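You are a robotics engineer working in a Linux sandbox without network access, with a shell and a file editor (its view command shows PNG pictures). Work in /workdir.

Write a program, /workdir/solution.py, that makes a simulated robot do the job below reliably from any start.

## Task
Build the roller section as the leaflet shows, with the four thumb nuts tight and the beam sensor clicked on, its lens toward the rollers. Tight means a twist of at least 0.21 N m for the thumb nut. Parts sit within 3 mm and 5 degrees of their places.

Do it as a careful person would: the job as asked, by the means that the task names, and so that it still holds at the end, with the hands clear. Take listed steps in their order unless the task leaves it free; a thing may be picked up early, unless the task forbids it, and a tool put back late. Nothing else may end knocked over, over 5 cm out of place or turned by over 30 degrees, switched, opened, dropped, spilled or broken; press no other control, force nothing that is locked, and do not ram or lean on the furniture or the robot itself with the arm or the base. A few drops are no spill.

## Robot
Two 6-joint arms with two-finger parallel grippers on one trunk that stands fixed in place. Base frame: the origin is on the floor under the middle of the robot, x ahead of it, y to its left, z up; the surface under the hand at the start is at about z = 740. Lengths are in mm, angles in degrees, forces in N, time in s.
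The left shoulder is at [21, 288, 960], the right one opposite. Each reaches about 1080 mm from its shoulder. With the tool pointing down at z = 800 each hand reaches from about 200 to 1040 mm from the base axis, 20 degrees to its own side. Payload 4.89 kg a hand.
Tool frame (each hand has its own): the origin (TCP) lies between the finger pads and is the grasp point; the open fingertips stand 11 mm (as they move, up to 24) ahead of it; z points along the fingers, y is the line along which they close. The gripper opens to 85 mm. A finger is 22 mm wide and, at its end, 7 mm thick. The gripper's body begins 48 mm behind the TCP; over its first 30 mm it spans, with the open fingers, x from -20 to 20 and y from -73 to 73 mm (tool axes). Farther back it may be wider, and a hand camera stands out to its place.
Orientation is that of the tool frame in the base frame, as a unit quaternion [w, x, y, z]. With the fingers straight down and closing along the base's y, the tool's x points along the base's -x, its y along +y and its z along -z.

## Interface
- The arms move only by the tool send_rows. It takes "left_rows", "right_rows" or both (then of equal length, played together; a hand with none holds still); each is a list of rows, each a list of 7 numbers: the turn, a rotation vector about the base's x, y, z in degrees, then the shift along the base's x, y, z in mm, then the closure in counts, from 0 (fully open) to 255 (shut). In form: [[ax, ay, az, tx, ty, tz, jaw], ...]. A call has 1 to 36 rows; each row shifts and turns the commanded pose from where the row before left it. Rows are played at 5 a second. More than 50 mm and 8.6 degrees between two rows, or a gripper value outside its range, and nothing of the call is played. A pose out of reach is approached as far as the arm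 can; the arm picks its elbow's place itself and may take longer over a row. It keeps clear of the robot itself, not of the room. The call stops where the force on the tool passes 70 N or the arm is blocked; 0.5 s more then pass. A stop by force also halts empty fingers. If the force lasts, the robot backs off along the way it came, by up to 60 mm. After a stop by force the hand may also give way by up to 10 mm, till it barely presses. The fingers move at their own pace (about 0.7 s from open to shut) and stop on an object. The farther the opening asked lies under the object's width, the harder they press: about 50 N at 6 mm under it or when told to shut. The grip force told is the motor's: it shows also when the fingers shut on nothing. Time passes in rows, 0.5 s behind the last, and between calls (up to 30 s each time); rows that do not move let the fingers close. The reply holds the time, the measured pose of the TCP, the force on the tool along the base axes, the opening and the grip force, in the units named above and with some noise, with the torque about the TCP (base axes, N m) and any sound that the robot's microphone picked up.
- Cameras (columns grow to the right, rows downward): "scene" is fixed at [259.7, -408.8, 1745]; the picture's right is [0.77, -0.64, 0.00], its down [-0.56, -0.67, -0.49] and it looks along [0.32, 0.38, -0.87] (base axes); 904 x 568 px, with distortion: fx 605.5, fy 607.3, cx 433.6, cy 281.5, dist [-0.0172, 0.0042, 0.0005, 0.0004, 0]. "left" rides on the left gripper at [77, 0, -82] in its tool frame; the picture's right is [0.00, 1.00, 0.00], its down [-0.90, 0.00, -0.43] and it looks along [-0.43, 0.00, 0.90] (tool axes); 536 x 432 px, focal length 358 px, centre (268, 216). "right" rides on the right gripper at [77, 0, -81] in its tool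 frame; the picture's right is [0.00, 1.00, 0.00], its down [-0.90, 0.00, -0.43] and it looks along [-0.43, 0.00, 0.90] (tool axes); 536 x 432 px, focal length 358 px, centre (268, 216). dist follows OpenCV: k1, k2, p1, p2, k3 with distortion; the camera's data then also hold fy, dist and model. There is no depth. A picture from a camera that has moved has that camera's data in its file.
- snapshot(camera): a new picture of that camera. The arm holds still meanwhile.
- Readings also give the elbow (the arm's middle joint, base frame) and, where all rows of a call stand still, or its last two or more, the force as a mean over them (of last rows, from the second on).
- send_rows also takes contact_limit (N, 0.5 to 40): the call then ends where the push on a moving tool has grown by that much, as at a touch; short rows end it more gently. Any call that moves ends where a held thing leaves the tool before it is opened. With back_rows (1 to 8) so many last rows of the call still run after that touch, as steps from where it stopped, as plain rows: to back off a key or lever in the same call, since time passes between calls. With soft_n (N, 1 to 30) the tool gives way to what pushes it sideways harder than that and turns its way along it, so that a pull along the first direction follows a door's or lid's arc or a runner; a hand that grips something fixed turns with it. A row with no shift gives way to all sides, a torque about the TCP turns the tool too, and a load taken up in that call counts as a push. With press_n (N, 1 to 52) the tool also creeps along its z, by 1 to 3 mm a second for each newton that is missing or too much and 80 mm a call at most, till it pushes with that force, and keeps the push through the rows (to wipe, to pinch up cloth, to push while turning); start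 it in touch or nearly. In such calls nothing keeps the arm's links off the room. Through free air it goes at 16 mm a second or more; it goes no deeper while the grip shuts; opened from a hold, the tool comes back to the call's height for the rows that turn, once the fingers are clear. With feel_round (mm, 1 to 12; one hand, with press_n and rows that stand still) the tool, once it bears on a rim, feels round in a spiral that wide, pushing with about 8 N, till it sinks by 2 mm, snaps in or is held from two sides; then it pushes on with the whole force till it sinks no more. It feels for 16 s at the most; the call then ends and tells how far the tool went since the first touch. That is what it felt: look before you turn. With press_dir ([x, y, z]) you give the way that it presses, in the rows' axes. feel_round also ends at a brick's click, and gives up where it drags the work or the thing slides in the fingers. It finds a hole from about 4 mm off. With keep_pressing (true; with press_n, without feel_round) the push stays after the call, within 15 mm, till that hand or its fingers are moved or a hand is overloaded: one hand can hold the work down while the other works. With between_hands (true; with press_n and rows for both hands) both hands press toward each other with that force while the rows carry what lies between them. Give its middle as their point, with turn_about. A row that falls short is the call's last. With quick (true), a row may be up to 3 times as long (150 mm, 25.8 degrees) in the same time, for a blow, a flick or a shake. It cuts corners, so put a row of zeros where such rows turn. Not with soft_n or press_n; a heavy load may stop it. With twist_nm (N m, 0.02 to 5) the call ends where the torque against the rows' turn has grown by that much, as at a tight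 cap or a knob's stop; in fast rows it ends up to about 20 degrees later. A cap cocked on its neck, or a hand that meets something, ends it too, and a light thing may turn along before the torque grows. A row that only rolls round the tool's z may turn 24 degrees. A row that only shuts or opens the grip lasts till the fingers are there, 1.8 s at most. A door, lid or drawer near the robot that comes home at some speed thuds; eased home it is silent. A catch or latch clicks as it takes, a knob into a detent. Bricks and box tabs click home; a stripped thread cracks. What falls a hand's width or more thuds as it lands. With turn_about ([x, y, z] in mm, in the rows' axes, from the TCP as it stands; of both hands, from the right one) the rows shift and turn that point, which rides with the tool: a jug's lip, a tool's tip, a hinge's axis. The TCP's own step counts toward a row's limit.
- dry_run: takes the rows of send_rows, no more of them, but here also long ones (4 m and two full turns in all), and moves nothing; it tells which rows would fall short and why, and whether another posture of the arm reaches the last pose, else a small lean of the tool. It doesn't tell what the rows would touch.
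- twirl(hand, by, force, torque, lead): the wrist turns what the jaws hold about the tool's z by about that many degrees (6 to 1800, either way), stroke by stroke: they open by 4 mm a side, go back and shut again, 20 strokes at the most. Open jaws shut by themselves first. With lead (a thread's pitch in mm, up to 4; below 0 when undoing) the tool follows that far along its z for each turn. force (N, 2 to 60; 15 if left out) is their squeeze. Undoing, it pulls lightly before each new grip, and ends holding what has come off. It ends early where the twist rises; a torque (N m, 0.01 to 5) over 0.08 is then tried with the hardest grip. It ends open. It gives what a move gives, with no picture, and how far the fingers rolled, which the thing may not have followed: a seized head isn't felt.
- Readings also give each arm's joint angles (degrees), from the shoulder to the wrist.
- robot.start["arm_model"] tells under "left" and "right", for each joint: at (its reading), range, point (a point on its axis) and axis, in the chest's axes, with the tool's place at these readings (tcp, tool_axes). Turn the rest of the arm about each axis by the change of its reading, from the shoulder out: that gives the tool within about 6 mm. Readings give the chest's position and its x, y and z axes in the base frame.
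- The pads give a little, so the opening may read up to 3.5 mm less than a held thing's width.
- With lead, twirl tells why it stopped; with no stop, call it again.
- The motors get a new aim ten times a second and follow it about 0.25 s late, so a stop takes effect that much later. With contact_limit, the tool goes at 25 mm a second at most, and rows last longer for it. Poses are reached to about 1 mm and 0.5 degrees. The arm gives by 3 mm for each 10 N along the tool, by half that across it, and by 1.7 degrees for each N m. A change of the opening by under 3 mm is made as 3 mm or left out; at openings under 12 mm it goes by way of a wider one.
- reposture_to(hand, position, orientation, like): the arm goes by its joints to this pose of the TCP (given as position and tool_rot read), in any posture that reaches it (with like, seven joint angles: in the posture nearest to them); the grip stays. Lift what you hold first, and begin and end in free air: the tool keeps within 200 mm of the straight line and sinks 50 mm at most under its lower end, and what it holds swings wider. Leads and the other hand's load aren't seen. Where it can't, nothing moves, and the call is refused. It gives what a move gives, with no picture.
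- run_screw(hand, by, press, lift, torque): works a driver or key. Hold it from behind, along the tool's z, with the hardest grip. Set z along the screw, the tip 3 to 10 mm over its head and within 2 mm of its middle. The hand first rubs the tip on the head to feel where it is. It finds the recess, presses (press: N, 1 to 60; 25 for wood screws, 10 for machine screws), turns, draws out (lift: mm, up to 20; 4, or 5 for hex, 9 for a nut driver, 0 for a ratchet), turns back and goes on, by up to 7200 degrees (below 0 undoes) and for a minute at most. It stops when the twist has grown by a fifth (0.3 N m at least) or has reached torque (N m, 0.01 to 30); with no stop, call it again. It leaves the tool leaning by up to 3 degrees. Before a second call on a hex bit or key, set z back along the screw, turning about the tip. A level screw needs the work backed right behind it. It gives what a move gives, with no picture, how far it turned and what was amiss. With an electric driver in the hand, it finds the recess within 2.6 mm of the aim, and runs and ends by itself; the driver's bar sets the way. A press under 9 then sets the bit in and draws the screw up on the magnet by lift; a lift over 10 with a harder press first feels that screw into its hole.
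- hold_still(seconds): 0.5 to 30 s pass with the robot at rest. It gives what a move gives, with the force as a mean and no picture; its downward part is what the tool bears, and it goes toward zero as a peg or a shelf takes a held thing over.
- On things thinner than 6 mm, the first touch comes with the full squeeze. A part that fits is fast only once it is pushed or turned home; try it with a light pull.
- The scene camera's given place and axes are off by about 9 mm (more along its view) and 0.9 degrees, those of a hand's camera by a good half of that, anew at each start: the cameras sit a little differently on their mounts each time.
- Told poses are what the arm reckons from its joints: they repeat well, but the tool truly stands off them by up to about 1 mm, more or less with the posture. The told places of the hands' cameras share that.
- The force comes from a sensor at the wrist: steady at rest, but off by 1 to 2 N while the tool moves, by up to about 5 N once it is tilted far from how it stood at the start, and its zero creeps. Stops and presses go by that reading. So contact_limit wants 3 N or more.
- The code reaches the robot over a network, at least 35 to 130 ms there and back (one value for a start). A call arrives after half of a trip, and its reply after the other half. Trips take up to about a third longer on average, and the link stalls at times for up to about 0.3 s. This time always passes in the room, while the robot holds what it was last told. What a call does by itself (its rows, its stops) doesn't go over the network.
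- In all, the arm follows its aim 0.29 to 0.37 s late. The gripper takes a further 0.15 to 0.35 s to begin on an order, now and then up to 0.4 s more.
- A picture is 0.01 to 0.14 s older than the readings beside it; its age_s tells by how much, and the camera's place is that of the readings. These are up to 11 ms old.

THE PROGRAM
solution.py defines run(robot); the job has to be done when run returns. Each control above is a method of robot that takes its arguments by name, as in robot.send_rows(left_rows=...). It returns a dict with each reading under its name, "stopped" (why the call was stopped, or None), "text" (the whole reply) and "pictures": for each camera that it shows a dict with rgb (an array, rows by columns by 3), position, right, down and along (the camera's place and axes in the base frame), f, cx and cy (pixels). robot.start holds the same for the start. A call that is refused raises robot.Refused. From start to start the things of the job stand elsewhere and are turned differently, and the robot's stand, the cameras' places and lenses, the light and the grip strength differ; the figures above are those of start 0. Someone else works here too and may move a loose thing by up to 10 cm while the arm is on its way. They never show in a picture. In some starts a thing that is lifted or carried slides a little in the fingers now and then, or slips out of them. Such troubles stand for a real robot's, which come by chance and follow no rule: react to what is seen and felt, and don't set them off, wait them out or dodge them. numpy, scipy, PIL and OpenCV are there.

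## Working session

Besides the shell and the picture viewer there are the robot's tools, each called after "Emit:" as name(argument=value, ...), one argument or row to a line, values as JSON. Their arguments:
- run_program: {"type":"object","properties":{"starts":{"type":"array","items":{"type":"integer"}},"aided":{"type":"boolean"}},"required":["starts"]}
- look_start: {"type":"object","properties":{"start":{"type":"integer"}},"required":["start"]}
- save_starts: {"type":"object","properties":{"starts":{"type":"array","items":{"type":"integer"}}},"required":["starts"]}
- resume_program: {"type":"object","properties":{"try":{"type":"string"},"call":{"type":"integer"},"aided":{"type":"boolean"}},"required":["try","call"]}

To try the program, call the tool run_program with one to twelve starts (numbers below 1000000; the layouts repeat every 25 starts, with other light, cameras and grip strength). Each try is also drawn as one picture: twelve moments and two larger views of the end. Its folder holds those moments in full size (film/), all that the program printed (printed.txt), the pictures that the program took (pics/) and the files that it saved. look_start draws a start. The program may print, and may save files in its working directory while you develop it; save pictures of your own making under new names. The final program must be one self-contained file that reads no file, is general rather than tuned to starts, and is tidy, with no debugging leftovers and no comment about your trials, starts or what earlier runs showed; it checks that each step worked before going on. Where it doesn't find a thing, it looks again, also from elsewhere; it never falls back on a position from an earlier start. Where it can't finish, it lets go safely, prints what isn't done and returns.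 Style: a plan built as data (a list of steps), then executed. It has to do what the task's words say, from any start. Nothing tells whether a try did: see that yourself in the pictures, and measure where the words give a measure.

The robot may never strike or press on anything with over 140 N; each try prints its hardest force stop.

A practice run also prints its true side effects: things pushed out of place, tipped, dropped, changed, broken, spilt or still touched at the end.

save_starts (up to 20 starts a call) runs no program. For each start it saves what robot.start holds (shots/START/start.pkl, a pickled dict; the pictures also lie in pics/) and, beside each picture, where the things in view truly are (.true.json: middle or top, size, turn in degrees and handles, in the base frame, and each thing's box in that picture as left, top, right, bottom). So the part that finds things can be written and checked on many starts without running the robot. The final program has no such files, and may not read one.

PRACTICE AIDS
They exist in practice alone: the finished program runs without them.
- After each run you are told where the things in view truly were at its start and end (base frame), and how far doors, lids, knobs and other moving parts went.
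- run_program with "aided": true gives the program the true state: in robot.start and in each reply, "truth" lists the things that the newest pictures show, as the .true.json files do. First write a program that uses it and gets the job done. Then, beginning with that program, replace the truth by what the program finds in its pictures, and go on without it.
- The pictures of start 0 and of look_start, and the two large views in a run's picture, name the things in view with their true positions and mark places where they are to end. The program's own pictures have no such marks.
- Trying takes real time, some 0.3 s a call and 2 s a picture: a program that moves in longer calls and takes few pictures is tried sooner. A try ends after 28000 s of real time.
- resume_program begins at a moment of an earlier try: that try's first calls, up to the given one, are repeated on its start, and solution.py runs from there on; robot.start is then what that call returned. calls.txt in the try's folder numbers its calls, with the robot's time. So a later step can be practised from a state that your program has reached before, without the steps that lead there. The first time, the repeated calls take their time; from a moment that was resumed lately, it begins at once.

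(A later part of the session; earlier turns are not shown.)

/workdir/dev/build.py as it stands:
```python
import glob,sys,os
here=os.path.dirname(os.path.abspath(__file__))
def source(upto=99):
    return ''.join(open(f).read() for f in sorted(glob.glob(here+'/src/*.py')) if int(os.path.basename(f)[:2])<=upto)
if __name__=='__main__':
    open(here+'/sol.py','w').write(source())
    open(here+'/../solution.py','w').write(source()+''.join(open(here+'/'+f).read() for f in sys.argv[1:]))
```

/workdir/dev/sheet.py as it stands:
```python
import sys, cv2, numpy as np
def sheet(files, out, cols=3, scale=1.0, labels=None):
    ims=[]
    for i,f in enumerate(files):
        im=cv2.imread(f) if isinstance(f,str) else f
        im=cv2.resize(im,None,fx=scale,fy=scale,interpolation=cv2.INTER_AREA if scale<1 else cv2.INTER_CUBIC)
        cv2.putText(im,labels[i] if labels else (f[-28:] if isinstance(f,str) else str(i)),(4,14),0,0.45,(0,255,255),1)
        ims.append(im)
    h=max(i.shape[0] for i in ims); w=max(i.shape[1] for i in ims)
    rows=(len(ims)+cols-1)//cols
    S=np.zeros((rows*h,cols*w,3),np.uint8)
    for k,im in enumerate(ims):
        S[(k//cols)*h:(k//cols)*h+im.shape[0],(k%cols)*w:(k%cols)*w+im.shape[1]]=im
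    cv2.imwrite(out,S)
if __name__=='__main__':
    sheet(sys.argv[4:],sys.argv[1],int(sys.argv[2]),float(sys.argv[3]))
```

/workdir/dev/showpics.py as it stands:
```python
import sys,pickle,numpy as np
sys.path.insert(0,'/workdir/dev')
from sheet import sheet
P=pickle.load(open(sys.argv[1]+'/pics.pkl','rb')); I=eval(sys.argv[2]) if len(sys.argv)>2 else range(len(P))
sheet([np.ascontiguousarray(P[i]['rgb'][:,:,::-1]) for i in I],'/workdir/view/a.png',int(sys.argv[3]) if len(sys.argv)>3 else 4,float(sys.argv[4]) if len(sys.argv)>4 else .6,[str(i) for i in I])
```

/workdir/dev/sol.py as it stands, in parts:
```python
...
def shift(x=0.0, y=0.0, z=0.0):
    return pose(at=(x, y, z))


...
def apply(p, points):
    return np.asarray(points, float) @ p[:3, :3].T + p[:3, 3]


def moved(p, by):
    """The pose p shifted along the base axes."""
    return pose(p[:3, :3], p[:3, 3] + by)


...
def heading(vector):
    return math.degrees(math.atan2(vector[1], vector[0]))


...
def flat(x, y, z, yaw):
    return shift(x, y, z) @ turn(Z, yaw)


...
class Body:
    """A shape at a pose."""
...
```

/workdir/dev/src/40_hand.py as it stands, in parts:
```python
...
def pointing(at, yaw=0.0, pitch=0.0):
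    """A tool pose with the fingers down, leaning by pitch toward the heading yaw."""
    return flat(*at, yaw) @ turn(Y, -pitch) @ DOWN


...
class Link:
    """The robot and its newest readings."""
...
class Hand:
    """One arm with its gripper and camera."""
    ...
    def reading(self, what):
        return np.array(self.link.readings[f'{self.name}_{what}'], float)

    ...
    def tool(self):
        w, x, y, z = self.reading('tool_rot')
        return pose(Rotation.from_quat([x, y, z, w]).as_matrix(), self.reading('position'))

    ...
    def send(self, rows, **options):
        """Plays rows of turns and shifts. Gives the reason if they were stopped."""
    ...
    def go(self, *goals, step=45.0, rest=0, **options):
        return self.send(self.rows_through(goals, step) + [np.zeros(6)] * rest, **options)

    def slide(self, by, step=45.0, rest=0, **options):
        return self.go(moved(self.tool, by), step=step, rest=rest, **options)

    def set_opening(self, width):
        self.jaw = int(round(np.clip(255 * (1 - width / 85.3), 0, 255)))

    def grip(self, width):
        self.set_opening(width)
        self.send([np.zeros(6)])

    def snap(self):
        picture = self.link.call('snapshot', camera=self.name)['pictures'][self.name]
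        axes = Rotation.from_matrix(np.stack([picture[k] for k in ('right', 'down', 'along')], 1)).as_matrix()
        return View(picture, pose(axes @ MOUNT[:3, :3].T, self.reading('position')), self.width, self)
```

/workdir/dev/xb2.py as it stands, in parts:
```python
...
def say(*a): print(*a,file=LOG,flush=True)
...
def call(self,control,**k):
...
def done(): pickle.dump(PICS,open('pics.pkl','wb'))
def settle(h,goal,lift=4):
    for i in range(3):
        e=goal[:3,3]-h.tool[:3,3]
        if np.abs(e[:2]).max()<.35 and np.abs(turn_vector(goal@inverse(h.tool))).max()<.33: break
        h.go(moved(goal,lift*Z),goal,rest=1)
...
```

View /workdir/view/a.png

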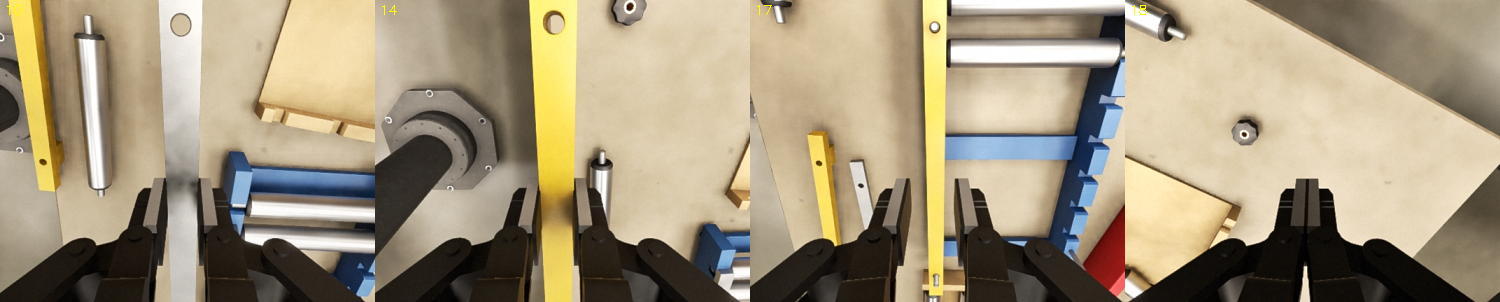

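```bash
cd /workdir && sed -n '85,104p' runs/010_start0/calls.txt | cut -c1-150; cat > dev/x9.py <<'EOF'

def run(robot):
    link=Link(robot); L,R=Hand(link,'left'),Hand(link,'right')
    L.set_opening(40); L.go(pointing([620,387,900]),rest=1); v=L.snap()
    t=[t for t in PICS[-1]['truth'] if 'nut' in t['name'] and t['centre'][1]>0][0]; say(t)
    b=Body('thumb nut',flat(*t['centre'][:2],747.6,t['yaw']))
    yaw=(t['yaw']+22.5+22.5)%45-22.5
    g=pointing([*t['centre'][:2],739.6+23.4+4],yaw)
    L.go(moved(g,30*Z),rest=1); L.snap(); L.go(g,step=10,rest=1); settle(L,g); L.grip(0); L.slide(150*Z,rest=2); L.snap()
    t=pointing(apply(F,[-126,-84.5,97+27.4+4]),0)
    L.go(moved(t,25*Z)); L.go(t,rest=1); settle(L,t); L.snap()
    L.slide(-15*Z,step=1.5,contact_limit=4); L.send([np.zeros(6)]*3); L.snap()
    for i in range(8):
        link.call('twirl',hand='left',by=720,force=15,torque=0.3,lead=1.0); L.snap()
        if 'twist' in str(link.readings['stopped']): break
    L.set_opening(L.width); L.slide(100*Z); L.go(pointing(apply(F,[-126,-130,160]),0,30),rest=1); L.snap()
    done()
EOF
python3 dev/build.py xb2.py x9.py
```

```text
85 123.2 s send_rows
86 123.3 s snapshot
87 125.1 s send_rows
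88 126.7 s send_rows
89 126.8 s snapshot
90 130.6 s send_rows
91 133.2 s send_rows
92 134.8 s send_rows
93 136.8 s send_rows
94 136.9 s snapshot
95 140.3 s send_rows
96 141.5 s send_rows
97 143.9 s send_rows
98 145.3 s send_rows
99 146.7 s send_rows
100 146.8 s snapshot
101 149.3 s send_rows
102 150.7 s send_rows
103 150.8 s snapshot
104 153.1 s twirl
```

Emit:
resume_program(
  try="010_start0",
  call=93,
  aided=true,
)

```text
start 0: the program ran to its end; ended at 343 s after 29 calls; force stops 0; side effects: none; picture: runs/011_start0/film.png
truly, at the start (base frame, mm): roller frame middle [794.0, 9.0, 787.0], turned -87.0 degrees; lane roller middle [789.0, 322.0, 764.0], turned -95.0 degrees; lane roller middle [845.0, 317.0, 764.0], turned -95.0 degrees; lane roller middle [945.0, 363.0, 755.0], turned 53.0 degrees; lane roller middle [557.0, 217.0, 752.0], turned 92.0 degrees; lane roller middle [772.0, -299.0, 764.0], turned -89.0 degrees; brake roller middle [892.0, -289.0, 757.0], turned 3.0 degrees; lane roller middle [745.0, -436.0, 752.0], turned 5.0 degrees; lane roller middle [716.0, -300.0, 764.0], turned -89.0 degrees; keeper bar middle [648.0, 180.0, 744.0], turned -84.0 degrees; guide rail middle [510.0, 299.0, 754.0], turned -90.0 degrees; keeper bar middle [629.0, -179.0, 744.0], turned 96.0 degrees; guide rail middle [574.0, -138.0, 754.0], turned -92.0 degrees; end stop middle [967.0, -123.0, 768.0], turned -11.0 degrees; thumb nut middle [570.0, 439.0, 748.0], turned -86.0 degrees; thumb nut middle [531.0, -243.0, 748.0], turned 178.0 degrees
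truly, at the end (base frame, mm): roller frame middle [794.0, 9.0, 787.0], turned -87.0 degrees; lane roller middle [787.0, 156.0, 776.0], turned 3.0 degrees; lane roller middle [789.0, 114.0, 776.0], turned 3.0 degrees; lane roller middle [945.0, 363.0, 755.0], turned 53.0 degrees; lane roller middle [557.0, 217.0, 752.0], turned 92.0 degrees; lane roller middle [772.0, -299.0, 764.0], turned -89.0 degrees; brake roller middle [892.0, -289.0, 757.0], turned 3.0 degrees; lane roller middle [745.0, -436.0, 752.0], turned 5.0 degrees; lane roller middle [716.0, -300.0, 764.0], turned -89.0 degrees; keeper bar middle [710.0, 5.0, 790.0], turned -87.0 degrees; guide rail middle [709.0, 5.0, 808.0], turned -87.0 degrees; keeper bar middle [629.0, -179.0, 744.0], turned 96.0 degrees; guide rail middle [574.0, -138.0, 754.0], turned -92.0 degrees; end stop middle [967.0, -123.0, 768.0], turned -11.0 degrees; thumb nut middle [703.0, 131.0, 830.0], turned -79.0 degrees; thumb nut middle [756.0, 513.0, 748.0], turned 22.0 degrees
```

```bash
cd /workdir; cat > dev/lg.sh <<'EOF'
#!/bin/bash
grep -v '  snap' runs/$1_start*/log.txt | sed 's/stopped in row/STOP row/; s/(\(left\|right\) hand): the force on the tool changed.*//; s/  */ /g' | cut -c1-${2:-300}
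EOF
chmod +x dev/lg.sh; dev/lg.sh 011 400 | tail -16; python3 dev/showpics.py runs/011_start0 "[1,2,3,4,5,6,-2,-1]" 4 0.7
```

```text
send_ l [-0.1 0.1 0.3 -0.4 0.2 -0.4] -> [620.5, 386.9, 767.1] t 143.7 F [0.0, 0.3, 0.2] T [-0.05, -0.01, 0.0] w 40.0 0.0
send_ l [ 0.2 -0.1 -0.2 -0.5 0.1 -0.1] -> [619.9, 387.3, 766.5] t 145.1 F [0.2, -0.2, 0.5] T [0.02, 0.0, 0.0] w 40.0 0.0
send_ l [0. 0. 0. 0. 0. 0.] -> [619.8, 387.2, 766.7] t 146.7 F [0.33, 0.21, 0.49] T [-0.03, 0.05, 0.02] w 25.9 49.8
send_ l [ 0. 0. 0. 0. 0. 150.] -> [619.5, 387.2, 916.9] t 148.7 F [-0.24, -0.04, -0.08] T [-0.02, 0.05, -0.02] w 25.9 49.9
send_ l [ -0.1 0.1 14.3 84.2 -255.8 -23.9] -> [703.4, 130.7, 893.1] t 151.0 F [-0.6, 0.0, -0.3] T [-0.02, -0.08, 0.0] w 25.9 49.8
send_ l [ 0. 0. 0.5 0.3 0.7 -25.1] -> [704.5, 132.8, 867.3] t 152.2 F [0.1, -0.1, 0.3] T [0.02, 0.03, -0.01] w 25.9 50.0
send_ l [ 0. 0. -0.1 -0.8 -1.4 0.7] -> [702.9, 131.1, 868.4] t 153.7 F [0.4, 0.0, 0.3] T [-0.02, 0.04, 0.0] w 25.9 49.8
send_ l [ 0. 0. -0.1 0.8 0.3 -0.4] -> [703.8, 131.1, 867.9] t 155.1 F [0.1, -0.2, -0.1] T [0.02, -0.01, 0.01] w 25.9 49.9
send_ l [ 0. 0. 0. 0. 0. -15.] {'contact_limit': 4} -> [703.7, 130.9, 854.2] t 158.0 F [0.1, 0.6, 0.7] T [-0.06, -0.01, -0.01] w 25.9 49.8 STOP row 10 
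send_ l [0. 0. 0. 0. 0. 0.] -> [703.7, 130.9, 854.2] t 159.5 F [0.11, 0.45, 0.41] T [-0.05, -0.03, -0.01] w 25.9 49.8
twirl l {'by': 720, 'force': 15, 'torque': 0.3, 'lead': 1.0} -> [703.0, 131.2, 853.6] t 213.6 F [0.28, 0.08, -0.1] T [0.0, 0.07, 0.0] w 38.9 0.0 fingers rolled: 720.0 strokes: 6
twirl l {'by': 720, 'force': 15, 'torque': 0.3, 'lead': 1.0} -> [704.0, 131.4, 852.0] t 269.9 F [-0.08, -0.61, -0.03] T [0.07, -0.05, -0.02] w 38.9 0.1 fingers rolled: 720.0 strokes: 6
twirl l {'by': 720, 'force': 15, 'torque': 0.3, 'lead': 1.0} -> [704.1, 131.2, 850.3] t 326.2 F [0.12, -0.17, -0.15] T [-0.03, 0.05, -0.01] w 38.9 0.0 fingers rolled: 720.0 strokes: 6
twirl l {'by': 720, 'force': 15, 'torque': 0.3, 'lead': 1.0} -> [704.1, 131.1, 850.4] t 339.4 F [0.17, -0.15, -0.24] T [0.0, 0.0, -0.01] w 38.9 0.0 fingers rolled: 0.0 strokes: 2 stopped: the twist at the wrist rose to the torque asked for
send_ l [ 0. 0. 0. 0. 0. 100.] -> [703.7, 131.3, 950.7] t 340.9 F [-0.2, -0.1, -0.4] T [-0.01, -0.04, -0.02] w 38.9 0.1
send_ l [ -2.2 -30.9 10.4 -45.4 -2.1 -51.1] -> [658.8, 129.5, 899.8] t 342.9 F [0.4, 0.8, 1.0] T [-0.11, 0.06, -0.07] w 38.9 0.0
```

View /workdir/view/a.png

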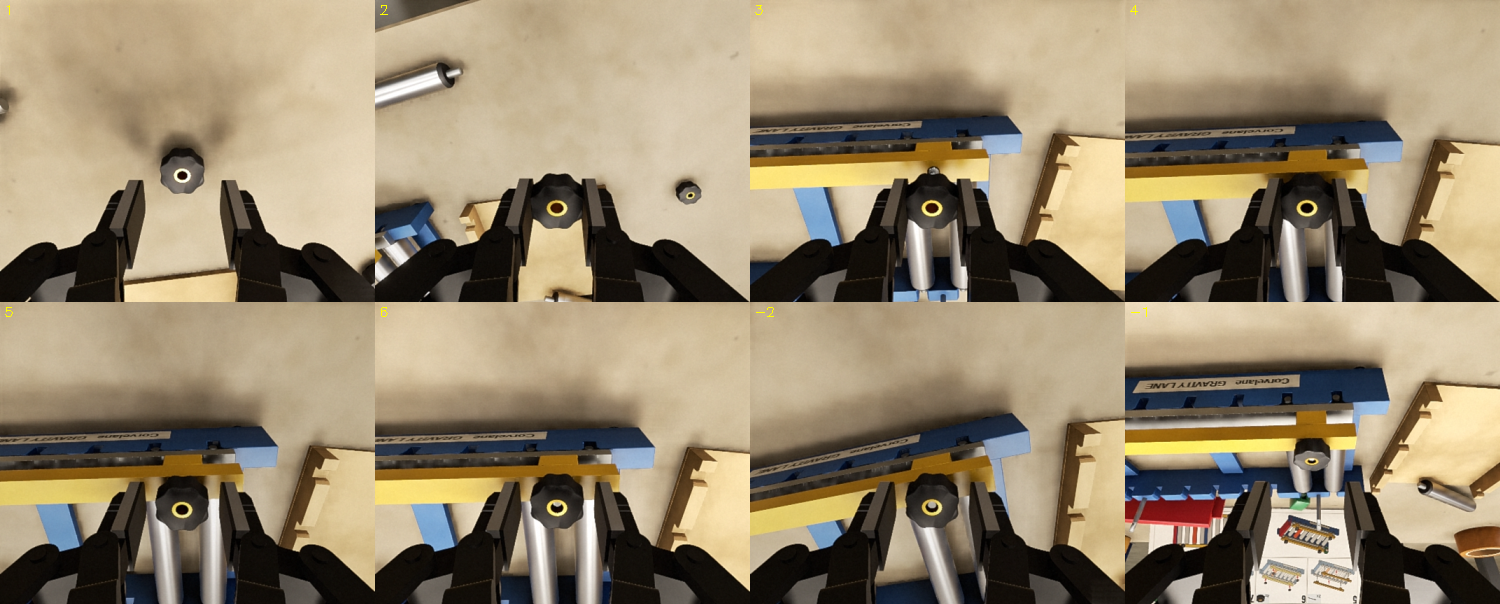

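```bash
cd /workdir && tail -8 runs/011_start0/calls.txt; cat > dev/x10.py <<'EOF'

def run(robot):
    link=Link(robot); L,R=Hand(link,'left'),Hand(link,'right')
    c=np.array([703.6,131.2,850.3])
    L.set_opening(36); L.go(pointing(c+60*Z,-79+22.5+45)); L.go(pointing(c,-79+22.5+45),step=15,rest=1); L.grip(0)
    def spin(a,n=1,about=None,**k):
        if about is not None: k['turn_about']=[float(v) for v in about-L.tool[:3,3]]
        return L.send([np.r_[0,0,a/n,0,0,0]]*n+[np.zeros(6)]*k.pop('rest',3),**k)
    for i in range(14):
        spin(-1)
        if abs(L.reading('ft_torque')[2])>.45: break
    for i in range(14): spin(1.5)
    for i in range(4): spin(10,2)
    L.grip(36); L.slide(80*Z)
    # second nut, leaning tool
    n=np.array([531.,-243,739.6]); L.go(pointing([600,350,1050]))
    R.set_opening(40); R.go(pointing(n+160*Z),rest=1); R.snap()
    t=[t for t in PICS[-1]['truth'] if 'nut' in t['name'] and t['centre'][1]<0][0]; say(t); n[:2]=t['centre'][:2]
    yaw=(t['yaw']+22.5+22.5)%45-22.5
    G=lambda p,yaw: pointing(p+10*Z,yaw,28)@shift(z=-21.5)
    g=G(n,yaw); R.go(moved(g,30*Z),rest=1); R.snap(); R.go(g,step=5,contact_limit=6,rest=1); settle(R,g); R.grip(0); R.slide(150*Z,rest=2); R.snap()
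    s=apply(F,[126,-84.5,0])
    g=G(s+101*Z,60); R.go(moved(g,25*Z)); R.go(g,rest=1); settle(R,g); R.snap()
    R.slide(-20*Z,step=1.5,contact_limit=4); R.send([np.zeros(6)]*3); R.snap()
    L=R; z=R.tool[2,3]-G(s,0)[2,3]; say('nut bottom',z)
    for i in range(30):
        stopped=spin(-90,12,s,twist_nm=.15,rest=2)
        if stopped: break
        R.grip(36); z-=.25; spin(90,12,s,rest=0); R.go(G(s+z*Z,60),rest=1); R.grip(24)
        if i%6==5: R.snap()
    R.snap(); R.grip(0)
    for i in range(10):
        spin(-1,1,s)
        if abs(R.reading('ft_torque')[2])>.33: break
    R.grip(36); R.slide(80*Z); R.snap()
    done()
EOF
python3 dev/build.py xb2.py x10.py
```

```text
115 270.0 s snapshot
116 326.2 s twirl
117 326.3 s snapshot
118 339.4 s twirl
119 339.5 s snapshot
120 340.9 s send_rows
121 342.9 s send_rows
122 343.0 s snapshot
```

Emit:
resume_program(
  try="011_start0",
  call=121,
  aided=true,
)

```text
start 0: the program crashed; ended at 410 s after 40 calls; force stops 0; side effects: none; picture: runs/012_start0/film.png
truly, at the start (base frame, mm): roller frame middle [794.0, 9.0, 787.0], turned -87.0 degrees; lane roller middle [789.0, 322.0, 764.0], turned -95.0 degrees; lane roller middle [845.0, 317.0, 764.0], turned -95.0 degrees; lane roller middle [945.0, 363.0, 755.0], turned 53.0 degrees; lane roller middle [557.0, 217.0, 752.0], turned 92.0 degrees; lane roller middle [772.0, -299.0, 764.0], turned -89.0 degrees; brake roller middle [892.0, -289.0, 757.0], turned 3.0 degrees; lane roller middle [745.0, -436.0, 752.0], turned 5.0 degrees; lane roller middle [716.0, -300.0, 764.0], turned -89.0 degrees; keeper bar middle [648.0, 180.0, 744.0], turned -84.0 degrees; guide rail middle [510.0, 299.0, 754.0], turned -90.0 degrees;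 keeper bar middle [629.0, -179.0, 744.0], turned 96.0 degrees; guide rail middle [574.0, -138.0, 754.0], turned -92.0 degrees; end stop middle [967.0, -123.0, 768.0], turned -11.0 degrees; thumb nut middle [570.0, 439.0, 748.0], turned -86.0 degrees; thumb nut middle [531.0, -243.0, 748.0], turned 178.0 degrees
truly, at the end (base frame, mm): roller frame middle [794.0, 9.0, 787.0], turned -87.0 degrees; lane roller middle [787.0, 156.0, 776.0], turned 3.0 degrees; lane roller middle [789.0, 114.0, 776.0], turned 3.0 degrees; lane roller middle [945.0, 363.0, 755.0], turned 53.0 degrees; lane roller middle [557.0, 217.0, 752.0], turned 92.0 degrees; lane roller middle [772.0, -299.0, 764.0], turned -89.0 degrees; brake roller middle [892.0, -289.0, 757.0], turned 3.0 degrees; lane roller middle [745.0, -436.0, 752.0], turned 5.0 degrees; lane roller middle [716.0, -300.0, 764.0], turned -89.0 degrees; keeper bar middle [710.0, 5.0, 790.0], turned -87.0 degrees; guide rail middle [709.0, 5.0, 808.0], turned -87.0 degrees; keeper bar middle [629.0, -179.0, 744.0], turned 96.0 degrees; guide rail middle [574.0, -138.0, 754.0], turned -92.0 degrees; end stop middle [967.0, -123.0, 768.0], turned -11.0 degrees; thumb nut middle [703.0, 131.0, 830.0], turned -33.0 degrees; thumb nut middle [756.0, 513.0, 748.0], turned 22.0 degrees
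Traceback (most recent call last):
  File "solution.py", line 507, in run
    t=[t for t in PICS[-1]['truth'] if 'nut' in t['name'] and t['centre'][1]<0][0]; say(t); n[:2]=t['centre'][:2]
      ~~~~~~~~~~~~~~~~~~~~~~~~~~~~~~~~~~~~~~~~~~~~~~~~~~~~~~~~~~~~~~~~~~~~~~~~~^^^
IndexError: list index out of range
```

```bash
cd /workdir; dev/lg.sh 012 | cut -d' ' -f3-8,14-30 | sed -n 3,40p; tail -4 runs/012_start0/calls.txt; python3 dev/showpics.py runs/011_start0 "[0]" 4 0.7; ls runs/012_start0/pics; cp $(ls runs/012_start0/pics/*right.png | tail -1) view/a.png
```

```text
[0. 0. 0. 0. 0. 0.] 348.1 F [0.16, -0.05, 0.57] T [-0.18, 0.03, 0.01] w 25.9 49.9
[ 0. 0. -1. 0. 0. t 349.8 F [0.1, -0.21, 0.47] T [0.0, 0.04, 0.06] w 25.9 50.3
[ 0. 0. -1. 0. 0. t 351.4 F [-0.03, -0.12, 0.42] T [0.15, 0.01, 0.09] w 25.9 49.5
[ 0. 0. -1. 0. 0. t 353.0 F [0.07, -0.17, 0.38] T [-0.37, 0.15, 0.25] w 25.9 49.8
[ 0. 0. -1. 0. 0. t 354.7 F [0.1, -0.17, 0.43] T [0.22, -0.09, 0.23] w 25.9 49.9
[ 0. 0. -1. 0. 0. t 356.3 F [0.1, -0.14, 0.47] T [0.17, -0.14, 0.09] w 25.9 49.7
[ 0. 0. -1. 0. 0. t 357.9 F [0.13, -0.04, 0.44] T [0.29, -0.18, 0.15] w 25.9 50.5
[ 0. 0. -1. 0. 0. t 359.5 F [0.11, -0.26, 0.59] T [0.41, -0.2, 0.2] w 25.9 49.7
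[ 0. 0. -1. 0. 0. t 361.1 F [0.21, -0.36, 0.74] T [0.3, -0.18, 0.22] w 25.9 49.1
[ 0. 0. -1. 0. 0. t 362.7 F [0.15, -0.38, 0.81] T [0.33, -0.19, 0.17] w 25.9 49.7
[ 0. 0. -1. 0. 0. t 364.3 F [-0.01, -0.42, 0.55] T [0.17, -0.08, 0.13] w 25.9 49.7
[ 0. 0. -1. 0. 0. t 365.9 F [0.03, -0.34, 0.55] T [0.27, -0.17, 0.32] w 25.9 49.4
[ 0. 0. -1. 0. 0. t 368.5 F [0.08, -0.31, 0.16] T [0.32, -0.26, 0.17] w 25.9 50.0
[ 0. 0. -1. 0. 0. t 370.1 F [-0.22, -0.33, 0.11] T [0.29, -0.26, 0.21] w 25.9 49.5
[ 0. 0. -1. 0. 0. t 371.7 F [-0.22, -0.42, 0.19] T [0.29, -0.25, 0.24] w 25.9 49.8
[0. 0. 1.5 0. 0. 0. t 373.3 F [0.1, -0.24, 0.32] T [-0.09, 0.12, -0.09] w 25.9 49.9
[0. 0. 1.5 0. 0. 0. t 374.9 F [0.16, 0.04, 0.35] T [-0.28, 0.1, -0.14] w 25.6 49.8
[0. 0. 1.5 0. 0. 0. t 376.5 F [0.31, 0.04, 0.33] T [0.08, -0.11, -0.19] w 25.9 50.0
[0. 0. 1.5 0. 0. 0. t 378.1 F [-0.15, 0.17, 0.05] T [0.37, -0.04, -0.2] w 25.9 49.9
[0. 0. 1.5 0. 0. 0. t 379.8 F [-0.02, 0.01, -0.07] T [0.33, 0.07, -0.26] w 25.9 49.4
[0. 0. 1.5 0. 0. 0. t 381.4 F [0.07, -0.04, -0.19] T [-0.29, 0.03, -0.1] w 25.9 49.8
[0. 0. 1.5 0. 0. 0. t 383.0 F [0.07, -0.27, 0.02] T [0.36, 0.08, -0.26] w 25.9 50.0
[0. 0. 1.5 0. 0. 0. t 384.6 F [-0.1, 0.01, 0.07] T [0.38, 0.12, -0.21] w 25.9 49.8
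[0. 0. 1.5 0. 0. 0. t 386.2 F [0.02, 0.05, 0.3] T [0.1, -0.04, -0.04] w 25.9 50.2
[0. 0. 1.5 0. 0. 0. t 387.8 F [0.04, -0.07, 0.05] T [0.23, 0.01, -0.25] w 25.9 49.6
[0. 0. 1.5 0. 0. 0. t 389.4 F [0.02, -0.22, -0.07] T [0.26, 0.04, -0.04] w 25.9 49.2
[0. 0. 1.5 0. 0. 0. t 391.0 F [0.13, -0.26, 0.03] T [-0.11, 0.14, -0.04] w 25.9 49.6
[0. 0. 1.5 0. 0. 0. t 393.5 F [0.03, -0.11, 0.4] T [0.36, -0.03, -0.16] w 25.9 49.8
[0. 0. 1.5 0. 0. 0. t 395.1 F [0.19, -0.1, 0.56] T [-0.23, -0.12, -0.15] w 25.9 50.3
[ 0. 0. 10. 0. 0. t 396.9 F [0.12, -0.01, 0.54] T [0.14, 0.12, 0.03] w 25.9 49.1
[ 0. 0. 10. 0. 0. t 398.8 F [0.19, 0.01, 0.27] T [0.13, -0.14, -0.05] w 25.9 49.7
[ 0. 0. 10. 0. 0. t 400.6 F [0.17, -0.02, 0.3] T [0.0, -0.01, -0.03] w 25.9 49.9
[ 0. 0. 10. 0. 0. t 402.4 F [-0.41, 0.06, 2.02] T [0.01, 0.0, -0.03] w 25.9 50.2
[0. 0. 0. 0. 0. 0.] 403.8 F [0.1, -0.27, 0.74] T [0.06, 0.02, 0.0] w 36.0 0.0
[ 0. 0. 0. 0. 0. t 405.0 F [-0.2, -0.3, -0.5] T [0.03, -0.01, -0.01] w 36.0 0.0
[ -0.1 0.2 -35.6 -103.5 218.8 t 407.0 F [0.2, -0.2, -0.3] T [0.02, 0.03, -0.01] w 36.0 0.1
[ 0. 0. -0.1 30.9 236.2 t 409.4 F [-0.5, -0.6, 0.8] T [0.09, -0.08, 0.01] w 40.3 0.2
158 405.0 s send_rows
159 407.0 s send_rows
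160 409.4 s send_rows
161 409.5 s snapshot
195_right.json
195_right.png
```

View /workdir/view/a.png

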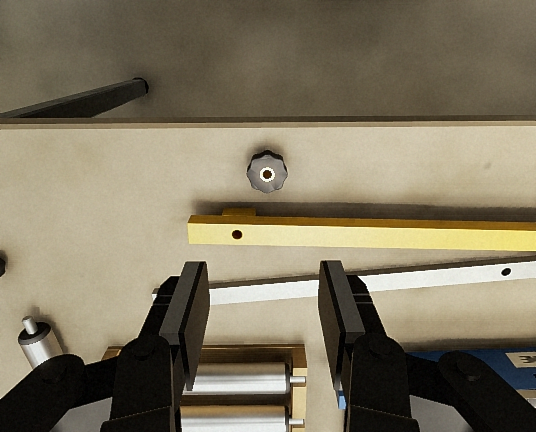

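```bash
cd /workdir && cat > dev/x11.py <<'EOF'

def run(robot):
    link=Link(robot); L,R=Hand(link,'left'),Hand(link,'right')
    c=np.array([703.6,131.2,850.3])
    L.set_opening(36); L.go(pointing(c+60*Z,-79+22.5+135)); L.go(pointing(c,-79+22.5+135),step=15,rest=1); L.grip(0)
    Link.call=_call
    def spin(a,n=1,**k): return L.send([np.r_[0,0,a/n,0,0,0]]*n,**k)
    tot=0
    for i in range(26):
        spin(-8,2); tot+=8; T=[L.reading('ft_torque')]; f=[L.reading('contact_force')]; snd=[l for l in link.readings['text'].split('\n') if not l.startswith(('left','right','chest','time_s','joints allow'))]
        for k in range(3): L.send([np.zeros(6)]); T.append(L.reading('ft_torque')); f.append(L.reading('contact_force'))
        y=''
        if i%4==3: y=[(t['yaw'],t['centre']) for t in robot.snapshot(camera='left')['truth'] if t['name'] in('thumb nut','roller frame')]
        say(tot,np.array(T)[:,2],'xy',np.abs(np.array(T)[:,:2]).max().round(2),'F',np.mean(f,0),'w',L.width,'yaw',round(heading(-L.tool[:3,0]),1),snd,y)
    done()
EOF
python3 dev/build.py xb2.py x11.py
```

```text
(no output)
```

Emit:
resume_program(
  try="011_start0",
  call=121,
  aided=true,
)

```text
start 0: the program ran to its end; ended at 463 s after 113 calls; force stops 0; side effects: rs nut00 is still touched; picture: runs/013_start0/film.png
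truly, at the start (base frame, mm): roller frame middle [794.0, 9.0, 787.0], turned -87.0 degrees; lane roller middle [789.0, 322.0, 764.0], turned -95.0 degrees; lane roller middle [845.0, 317.0, 764.0], turned -95.0 degrees; lane roller middle [945.0, 363.0, 755.0], turned 53.0 degrees; lane roller middle [557.0, 217.0, 752.0], turned 92.0 degrees; lane roller middle [772.0, -299.0, 764.0], turned -89.0 degrees; brake roller middle [892.0, -289.0, 757.0], turned 3.0 degrees; lane roller middle [745.0, -436.0, 752.0], turned 5.0 degrees; lane roller middle [716.0, -300.0, 764.0], turned -89.0 degrees; keeper bar middle [648.0, 180.0, 744.0], turned -84.0 degrees; guide rail middle [510.0, 299.0, 754.0], turned -90.0 degrees; keeper bar middle [629.0, -179.0, 744.0], turned 96.0 degrees; guide rail middle [574.0, -138.0, 754.0], turned -92.0 degrees; end stop middle [967.0, -123.0, 768.0], turned -11.0 degrees; thumb nut middle [570.0, 439.0, 748.0], turned -86.0 degrees; thumb nut middle [531.0, -243.0, 748.0], turned 178.0 degrees
truly, at the end (base frame, mm): roller frame middle [794.0, 9.0, 787.0], turned -87.0 degrees; lane roller middle [787.0, 156.0, 776.0], turned 3.0 degrees; lane roller middle [789.0, 114.0, 776.0], turned 3.0 degrees; lane roller middle [557.0, 217.0, 752.0], turned 92.0 degrees; lane roller middle [772.0, -299.0, 764.0], turned -89.0 degrees; brake roller middle [892.0, -289.0, 757.0], turned 3.0 degrees; lane roller middle [745.0, -436.0, 752.0], turned 5.0 degrees; lane roller middle [716.0, -300.0, 764.0], turned -89.0 degrees; keeper bar middle [710.0, 5.0, 790.0], turned -87.0 degrees; guide rail middle [709.0, 5.0, 808.0], turned -87.0 degrees; keeper bar middle [629.0, -179.0, 744.0], turned 96.0 degrees; guide rail middle [574.0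, -138.0, 754.0], turned -92.0 degrees; end stop middle [967.0, -123.0, 768.0], turned -11.0 degrees; thumb nut middle [703.0, 131.0, 830.0], turned -125.0 degrees; thumb nut middle [531.0, -243.0, 748.0], turned 178.0 degrees; thumb nut middle [607.0, -465.0, 748.0], turned -131.0 degrees
```

```bash
cd /workdir; dev/lg.sh 013 260 | tail -27
```

```text
send_ l [0. 0. 0. 0. 0. 0.] -> [703.4, 131.4, 850.1] t 349.3 F [-0.56, -0.1, 0.78] T [0.09, -0.23, 0.01] w 25.9 49.9
8 [0.42 0.18 0.15 0.16] xy 0.32 F [ 1.15 -0.03 0.45] w 25.9 yaw 70.7 [] 
16 [0.47 0.32 0.15 0.18] xy 0.35 F [ 0.65 -0.5 0.82] w 25.9 yaw 62.8 [] 
24 [0.61 0.3 0.29 0.19] xy 0.26 F [ 0.53 -0.6 0.45] w 25.9 yaw 54.9 [] 
32 [0.68 0.42 0.23 0.25] xy 0.29 F [ 0.83 -0.23 0.65] w 25.9 yaw 47.0 [] [(-87.0, [794.0, 9.0, 787.0]), (-108.0, [703.0, 131.0, 830.0]), (22.0, [756.0, 513.0, 748.0])]
40 [0.87 0.51 0.46 0.32] xy 0.36 F [2. 2.15 0.43] w 26.3 yaw 39.0 [] 
48 [0.59 0.29 0.27 0.31] xy 0.37 F [-0.12 -0.48 0.02] w 27.4 yaw 31.2 [] 
56 [0.5 0.18 0.14 0.09] xy 0.42 F [ 0.88 -0.85 0.2 ] w 28.1 yaw 22.8 [] 
64 [ 0.34 0.06 -0.09 0.01] xy 0.4 F [ 0.2 -0.5 -0. ] w 28.1 yaw 14.6 [] [(-87.0, [794.0, 9.0, 787.0]), (-117.0, [703.0, 131.0, 830.0]), (22.0, [756.0, 513.0, 748.0])]
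72 [ 0.07 -0.03 -0.1 -0.15] xy 0.37 F [-0.4 0.23 -0.28] w 27.4 yaw 6.5 [] 
80 [-0.14 -0.21 -0.24 -0.25] xy 0.31 F [ 0.53 -0.55 0.22] w 25.9 yaw -1.6 [] 
88 [0.85 0.43 0.28 0.39] xy 0.23 F [ 0.6 -0.4 -0.03] w 26.3 yaw -8.6 [] 
96 [0.6 0.32 0.26 0.3 ] xy 0.33 F [ 0.17 -0.83 -0.33] w 27.4 yaw -16.9 [] [(-87.0, [794.0, 9.0, 787.0]), (-119.0, [703.0, 131.0, 830.0]), (22.0, [756.0, 513.0, 748.0])]
104 [0.23 0.27 0.22 0.11] xy 0.4 F [ 0.45 -0.15 -0.05] w 28.1 yaw -25.0 [] 
112 [ 0.34 0.06 -0.08 0.08] xy 0.36 F [ 0.22 -0.25 -0.28] w 28.1 yaw -33.2 [] 
120 [ 0.14 -0.17 -0.14 -0.23] xy 0.24 F [ 0.05 -0.57 -0.22] w 27.4 yaw -41.6 [] 
128 [-0.02 -0.24 -0.25 -0.08] xy 0.24 F [ 0.25 -0.82 -0.03] w 25.9 yaw -49.7 [] [(-87.0, [794.0, 9.0, 787.0]), (-119.0, [703.0, 131.0, 830.0]), (22.0, [756.0, 513.0, 748.0])]
136 [0.85 0.51 0.3 0.37] xy 0.3 F [-0.15 -0.02 0.35] w 26.3 yaw -56.7 [] 
144 [0.65 0.31 0.25 0.25] xy 0.27 F [-0.38 -0.05 0.38] w 27.4 yaw -64.8 [] 
152 [0.51 0.34 0.18 0.1 ] xy 0.39 F [ 0.38 -0.38 0.1 ] w 28.1 yaw -73.3 [] 
160 [0.36 0.22 0.18 0. ] xy 0.31 F [ 0.83 -0.17 0.38] w 28.1 yaw -81.2 [] [(-87.0, [794.0, 9.0, 787.0]), (-123.0, [703.0, 131.0, 830.0]), (22.0, [756.0, 513.0, 748.0])]
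168 [ 0.15 0. -0.09 -0.03] xy 0.32 F [ 1.35 -0.38 0.15] w 27.4 yaw -89.5 [] 
176 [-0.02 -0.13 -0.13 -0.14] xy 0.16 F [-0.05 -0.3 0.4 ] w 25.9 yaw -97.5 [] 
184 [0.79 0.53 0.37 0.32] xy 0.3 F [0.1 0.38 0.33] w 26.3 yaw -104.7 [] 
192 [0.65 0.42 0.31 0.2 ] xy 0.32 F [ 0.42 -0.35 0.85] w 27.4 yaw -113.1 [] [(-87.0, [794.0, 9.0, 787.0]), (-125.0, [703.0, 131.0, 830.0]), (22.0, [756.0, 513.0, 748.0])]
200 [0.46 0.35 0.12 0.13] xy 0.28 F [1.83 0.38 0.03] w 28.1 yaw -121.2 [] 
208 [ 0.12 0.07 0.02 -0.08] xy 0.35 F [ 0.82 -0.57 0.15] w 28.1 yaw -129.7 [] 
```

```bash
cd /workdir && cat > dev/x10.py <<'EOF'

def run(robot):
    link=Link(robot); L,R=Hand(link,'left'),Hand(link,'right')
    def spin(a,n=1,about=None,**k):
        if about is not None: k['turn_about']=[float(v) for v in about-R.tool[:3,3]]
        return R.send([np.r_[0,0,a/n,0,0,0]]*n+[np.zeros(6)]*k.pop('rest',0),**k)
    n=np.array([530.6,-242.6,739.6]); L.go(pointing([600,350,1050]))
    R.set_opening(36); R.go(pointing(n+160*Z),rest=1)
    G=lambda p,yaw: pointing(p+10*Z,yaw,28)@shift(z=-21.0)
    g=G(n,-2-22.5); R.go(moved(g,30*Z),rest=1); R.snap(); R.go(g,step=5,contact_limit=6,rest=1); settle(R,g); R.grip(0); R.slide(150*Z,rest=2); R.snap()
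    s=apply(F,[126,-84.5,0])
    g=G(s+101*Z,60); R.go(moved(g,25*Z)); R.go(g,rest=1); settle(R,g); R.snap(); link.call('snapshot',camera='scene')
    R.slide(-20*Z,step=1.5,contact_limit=4); R.send([np.zeros(6)]*3); R.snap()
    z=R.tool[2,3]-G(s,0)[2,3]; say('nut bottom',z)
    for i in range(30):
        stopped=spin(-90,12,s,twist_nm=.2)
        if stopped: break
        R.grip(36); z=max(z-.25,82); spin(90,12,s); R.go(G(s+z*Z,60),rest=1); R.grip(24 if i%2 else 0)
        if i%6==5: R.snap()
    R.snap(); R.grip(0)
    for i in range(10):
        spin(-5,1,s)
        if abs(R.reading('ft_torque')[2])>.45: break
    R.grip(36); R.slide(80*Z); R.snap()
    # end stop
    c=np.array([967,-123,739.6+56]); G=lambda p,yaw: pointing(p-14*Z,yaw,30)@shift(z=-14)
    g=G(c,79); R.set_opening(40); R.go(moved(g,90*Z),rest=1); R.snap(); R.go(moved(g,35*Z),rest=1); R.snap(); R.go(g,step=5,contact_limit=6,rest=1); R.grip(0); R.slide(110*Z,rest=1); R.snap()
    g=G(apply(F,[174,0,46+56+4]),2.76); R.go(moved(g,60*Z)); R.go(g,rest=1); settle(R,g); R.snap(); link.call('snapshot',camera='scene')
    for i in range(4): R.slide(-3*Z,rest=2)
    R.slide(-28*Z,step=3,contact_limit=10); R.send([np.zeros(6)]*3); R.snap(); R.grip(28); R.slide(70*Z,rest=1); R.snap()
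    R.go(pointing([500,-480,1100]))
    L.set_opening(85)
    s=np.array([972,107.8,751])
    for yaw,pitch in ((-20,30),(-80,25),(40,30)):
        g=pointing(s,yaw,pitch)@shift(z=-70); L.go(moved(g,40*Z),rest=2); L.snap()
    done()
EOF
python3 dev/build.py xb2.py x10.py
```

```text
(no output)
```

Emit:
resume_program(
  try="011_start0",
  call=121,
  aided=true,
)

```text
start 0: the program ran to its end; ended at 687 s after 185 calls; force stops 0; side effects: none; picture: runs/014_start0/film.png
truly, at the start (base frame, mm): roller frame middle [794.0, 9.0, 787.0], turned -87.0 degrees; lane roller middle [789.0, 322.0, 764.0], turned -95.0 degrees; lane roller middle [845.0, 317.0, 764.0], turned -95.0 degrees; lane roller middle [945.0, 363.0, 755.0], turned 53.0 degrees; lane roller middle [557.0, 217.0, 752.0], turned 92.0 degrees; lane roller middle [772.0, -299.0, 764.0], turned -89.0 degrees; brake roller middle [892.0, -289.0, 757.0], turned 3.0 degrees; lane roller middle [745.0, -436.0, 752.0], turned 5.0 degrees; lane roller middle [716.0, -300.0, 764.0], turned -89.0 degrees; keeper bar middle [648.0, 180.0, 744.0], turned -84.0 degrees; guide rail middle [510.0, 299.0, 754.0], turned -90.0 degrees; keeper bar middle [629.0, -179.0, 744.0], turned 96.0 degrees; guide rail middle [574.0, -138.0, 754.0], turned -92.0 degrees; end stop middle [967.0, -123.0, 768.0], turned -11.0 degrees; thumb nut middle [570.0, 439.0, 748.0], turned -86.0 degrees; thumb nut middle [531.0, -243.0, 748.0], turned 178.0 degrees
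truly, at the end (base frame, mm): roller frame middle [794.0, 9.0, 787.0], turned -87.0 degrees; lane roller middle [787.0, 156.0, 776.0], turned 3.0 degrees; lane roller middle [789.0, 114.0, 776.0], turned 3.0 degrees; lane roller middle [945.0, 363.0, 755.0], turned 53.0 degrees; lane roller middle [557.0, 217.0, 752.0], turned 92.0 degrees; lane roller middle [772.0, -299.0, 764.0], turned -89.0 degrees; brake roller middle [892.0, -289.0, 757.0], turned 3.0 degrees; lane roller middle [745.0, -436.0, 752.0], turned 5.0 degrees; lane roller middle [716.0, -300.0, 764.0], turned -89.0 degrees; keeper bar middle [710.0, 5.0, 790.0], turned -87.0 degrees; guide rail middle [709.0, 5.0, 808.0], turned -87.0 degrees; keeper bar middle [629.0, -179.0, 744.0], turned 96.0 degrees; guide rail middle [574.0, -138.0, 754.0], turned -92.0 degrees; end stop middle [804.0, -165.0, 784.0], turned -87.0 degrees; thumb nut middle [703.0, 131.0, 830.0], turned -78.0 degrees; thumb nut middle [716.0, -121.0, 830.0], turned 145.0 degrees
```

```bash
cd /workdir; dev/lg.sh 014 330 | sed 's/turn_about[^]]*]//' | grep -v 'w 3[56]\.' | sed 's/^send_ //; s/\[0. 0. 0. 0. 0. 0.\]/0/' | awk 'NR<16 || NR>48'; python3 dev/showpics.py runs/014_start0 "[i for i in range(len(P)) if P[i]['name']!='scene']" 5 0.56
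```

```text
l [ 0.1 30. 0. -58.9 220.5 150.1] -> [599.3, 349.5, 1049.3] t 345.1 F [-0.1, -0.4, -0.3] T [0.06, -0.03, -0.02] w 85.3 0.1
r 0 -> [521.6, -238.6, 768.7] t 353.4 F [-0.47, 0.24, 0.46] T [0.0, 0.03, 0.05] w 25.9 49.5
r [ 0. 0. 0. 0. 0. 150.] -> [521.7, -238.3, 918.3] t 355.4 F [-0.46, 0.28, -0.24] T [-0.06, 0.0, 0.01] w 25.9 49.8
r [ -0.2 0.1 84.7 189.2 109.5 -24.2] -> [711.1, -128.6, 894.3] t 358.6 F [-0.4, -0.8, -0.3] T [0.13, -0.05, -0.01] w 25.9 50.0
r [ -0.3 0. 0.1 -0.2 -0.2 -25.2] -> [711.0, -128.6, 869.1] t 359.8 F [-0.9, -1.0, -0.4] T [0.17, -0.11, -0.02] w 25.9 49.5
r [ 0.4 0. 0.1 -0.1 -0.2 0. ] -> [710.9, -128.6, 869.3] t 361.2 F [-0.8, -1.4, -0.7] T [0.24, -0.13, 0.0] w 25.9 50.0
r [ 0.4 0. 0.1 0. -0.2 -0.2] -> [710.6, -129.7, 868.8] t 362.6 F [-0.6, -1.2, -0.8] T [0.22, -0.1, -0.01] w 25.9 49.7
r [-0.4 -0.1 -0.5 0.3 0.9 0.3] -> [711.2, -128.7, 869.1] t 364.0 F [-0.4, -1.0, -0.4] T [0.16, -0.07, 0.0] w 25.9 49.8
r [ 0. 0. 0. 0. 0. -20.] {'contact_limit': 4} -> [710.4, -128.5, 862.7] t 366.3 F [-1.1, -1.9, -0.9] T [0.21, -0.1, 0.0] w 25.9 49.4 STOP row 7 
r 0 -> [710.5, -128.4, 863.1] t 367.7 F [-1.03, -1.55, -0.62] T [0.22, -0.14, -0.02] w 25.9 49.7
nut bottom 94.95810054996252
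r [ 0. 0. -90. 0. 0. 0.] {'twist_nm': 0.2, '} -> [708.0, -115.1, 863.6] t 371.1 F [-1.5, -0.1, 0.5] T [-0.03, -0.03, 0.05] w 25.9 49.8
r 0 -> [710.7, -128.9, 862.5] t 378.3 F [-2.68, -0.47, -0.17] T [0.21, 0.0, 0.0] w 26.3 50.1
r [ 0. 0. -90. 0. 0. 0.] {'twist_nm': 0.2, '} -> [707.3, -115.4, 862.1] t 381.5 F [-4.6, -2.5, 0.2] T [0.21, 0.09, 0.03] w 26.3 50.4
r 0 -> [710.3, -128.8, 862.7] t 389.1 F [-2.46, -0.51, -0.16] T [0.22, -0.09, -0.04] w 26.3 17.2
r 0 -> [710.3, -129.1, 857.5] t 572.3 F [-2.42, -0.41, -0.38] T [0.22, -0.1, 0.04] w 25.9 49.6
r [ 0. 0. -90. 0. 0. 0.] {'twist_nm': 0.2, '} -> [707.3, -115.7, 857.4] t 575.5 F [-2.9, -1.7, -0.2] T [-0.09, 0.0, 0.06] w 25.9 50.1
r 0 -> [710.8, -128.5, 858.2] t 582.7 F [-0.6, -1.44, 0.25] T [0.23, -0.11, -0.03] w 25.9 17.5
r [ 0. 0. -90. 0. 0. 0.] {'twist_nm': 0.2, '} -> [707.6, -115.8, 857.7] t 585.9 F [-1.4, 0.0, -0.1] T [-0.09, -0.03, 0.05] w 25.9 17.4
r 0 -> [710.6, -128.7, 857.2] t 593.4 F [-2.45, -0.58, -0.16] T [0.26, -0.15, -0.03] w 25.9 50.1
r [ 0. 0. -90. 0. 0. 0.] {'twist_nm': 0.2, '} -> [707.4, -115.9, 856.8] t 596.9 F [-5.4, -0.2, -0.1] T [0.0, 0.02, 0.06] w 25.9 50.1
r 0 -> [710.8, -128.6, 857.5] t 605.0 F [-2.79, -0.07, -0.44] T [0.23, -0.12, -0.02] w 25.9 17.4
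r [ 0. 0. -90. 0. 0. 0.] {'twist_nm': 0.2, '} -> [707.7, -116.2, 857.1] t 608.2 F [-2.2, -0.9, -0.1] T [-0.03, 0.1, 0.04] w 25.9 18.0
r 0 -> [710.8, -128.9, 857.6] t 615.8 F [-1.27, -1.04, -0.62] T [0.29, -0.07, 0.02] w 25.9 50.2
r [ 0. 0. -90. 0. 0. 0.] {'twist_nm': 0.2, '} -> [707.2, -115.8, 857.3] t 619.0 F [-1.8, -2.2, 0.4] T [-0.01, -0.03, 0.06] w 25.9 49.8
r 0 -> [710.8, -128.8, 856.6] t 626.4 F [-1.05, -0.62, -0.28] T [0.07, -0.1, -0.04] w 25.9 17.9
r [ 0. 0. -90. 0. 0. 0.] {'twist_nm': 0.2, '} -> [707.5, -116.3, 856.6] t 629.7 F [-2.3, -1.2, 0.7] T [-0.06, 0.1, 0.12] w 25.9 18.0
r 0 -> [710.6, -129.4, 856.9] t 637.1 F [-2.5, -0.04, 0.23] T [0.04, -0.03, 0.02] w 25.9 49.7
r [ 0. 0. -90. 0. 0. 0.] {'twist_nm': 0.2, '} -> [708.5, -127.6, 857.0] t 638.5 F [-1.5, -1.8, -0.2] T [0.27, -0.05, -0.22] w 25.9 50.3 STOP row 3 (right hand): the torque grew by the amount asked; the commanded pose is now the measured one
r 0 -> [708.5, -127.6, 857.0] t 639.6 F [-0.59, -1.43, -0.06] T [0.4, 0.11, -0.06] w 25.9 49.5
r [ 0. 0. -5. 0. 0. 0.] {'} -> [708.0, -127.1, 857.0] t 640.6 F [-0.8, -0.7, -0.3] T [0.11, -0.1, 0.38] w 25.9 49.5
r [ 0. 0. -5. 0. 0. 0.] {'} -> [707.5, -126.4, 856.7] t 641.6 F [-0.5, -2.0, -0.8] T [0.02, -0.2, 0.39] w 25.9 50.1
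r [ 0. 0. -5. 0. 0. 0.] {'} -> [707.0, -126.0, 856.9] t 642.6 F [1.4, -2.5, -0.2] T [0.12, -0.13, 0.48] w 25.9 49.8
r [ 1.8 -1.4 49. 259.1 -4.1 -52.8] -> [965.2, -129.4, 884.2] t 647.8 F [-1.0, -1.2, 0.3] T [0.15, -0.12, -0.07] w 39.6 0.2
r [ 0. -0.2 -0.4 0.5 -0.5 -55.5] -> [965.9, -130.0, 828.6] t 649.3 F [-1.2, -1.4, 0.1] T [0.17, -0.17, -0.08] w 39.6 0.1
r [ 0. 0. 0.2 -0.2 0.1 -34.9] {'contact_limit': 6} -> [966.1, -129.8, 794.1] t 651.8 F [-0.9, -1.3, -0.1] T [0.16, -0.13, -0.05] w 39.6 0.0
r 0 -> [966.2, -129.6, 794.2] t 653.6 F [-0.81, -0.96, -0.05] T [0.01, -0.09, -0.09] w 18.0 49.7
r [ 0. 0. 0. 0. 0. 110.] -> [966.6, -129.7, 904.2] t 655.2 F [-0.7, -1.1, -2.0] T [0.18, -0.09, -0.06] w 18.0 50.1
r [ -0. -0.1 -76.3 -171. -34.8 -0.5] -> [794.9, -165.5, 904.1] t 658.2 F [-0.8, -0.2, -2.2] T [0.06, -0.09, 0.06] w 18.0 50.2
r [ -0.1 0.2 0. 0.7 1. -60.4] -> [795.8, -164.2, 843.7] t 659.6 F [-0.8, 0.0, -1.7] T [0.03, -0.06, 0.02] w 18.0 50.1
r [ 0. 0. 0. 0. 0. -3.] -> [796.0, -164.2, 840.3] t 661.2 F [-0.49, 0.27, -1.55] T [-0.02, -0.04, 0.01] w 18.0 49.7
r [ 0. 0. 0. 0. 0. -3.] -> [796.0, -164.4, 837.9] t 662.6 F [-0.67, 0.22, -1.61] T [-0.01, -0.01, 0.01] w 18.0 49.7
r [ 0. 0. 0. 0. 0. -3.] -> [796.4, -164.3, 834.5] t 664.0 F [-0.12, 0.59, -1.91] T [-0.07, 0.03, -0.01] w 18.0 49.7
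r [ 0. 0. 0. 0. 0. -3.] -> [796.0, -164.1, 831.7] t 665.4 F [-0.42, -0.66, -1.36] T [0.08, 0.03, 0.07] w 18.0 49.7
r [ 0. 0. 0. 0. 0. -28.] {'contact_limit': 10} -> [796.3, -164.1, 810.1] t 668.4 F [-1.7, -0.7, 0.5] T [0.08, -0.25, 0.06] w 18.0 50.1 STOP row 10 
r 0 -> [796.4, -164.1, 810.2] t 669.8 F [-1.42, -0.52, 0.02] T [0.07, -0.22, 0.05] w 18.0 50.0
r 0 -> [796.3, -164.1, 809.9] t 671.3 F [-0.95, -0.19, -0.22] T [0.0, -0.06, 0.03] w 28.1 0.0
r [ 0. 0. 0. 0. 0. 70.] -> [796.2, -164.1, 880.0] t 672.7 F [-0.7, -0.2, -0.9] T [0.05, -0.12, 0.03] w 28.1 0.1
r [ -0.8 29.7 -2.7 -296.2 -315.9 220. ] -> [500.3, -480.2, 1099.3] t 675.9 F [-0.6, -0.2, 0.5] T [0.03, -0.04, 0.0] w 28.1 0.0
l [ -5.2 -29.7 -19.1 339.5 -229.6 -197.5] -> [939.2, 119.4, 850.4] t 679.2 F [0.89, 0.49, 0.59] T [-0.15, -0.03, -0.09] w 85.3 0.0
l [ 4.1 3.3 -60. 27.7 17.5 4. ] -> [967.3, 137.4, 854.8] t 682.2 F [-1.2, -0.07, -0.11] T [-0.05, -0.05, 0.02] w 85.3 0.1
l [ -2.1 -5.5 119.8 -22.1 -52.1 -3.2] -> [944.4, 84.6, 852.4] t 686.5 F [1.59, 0.6, 0.27] T [-0.08, 0.15, 0.04] w 85.3 0.1
```

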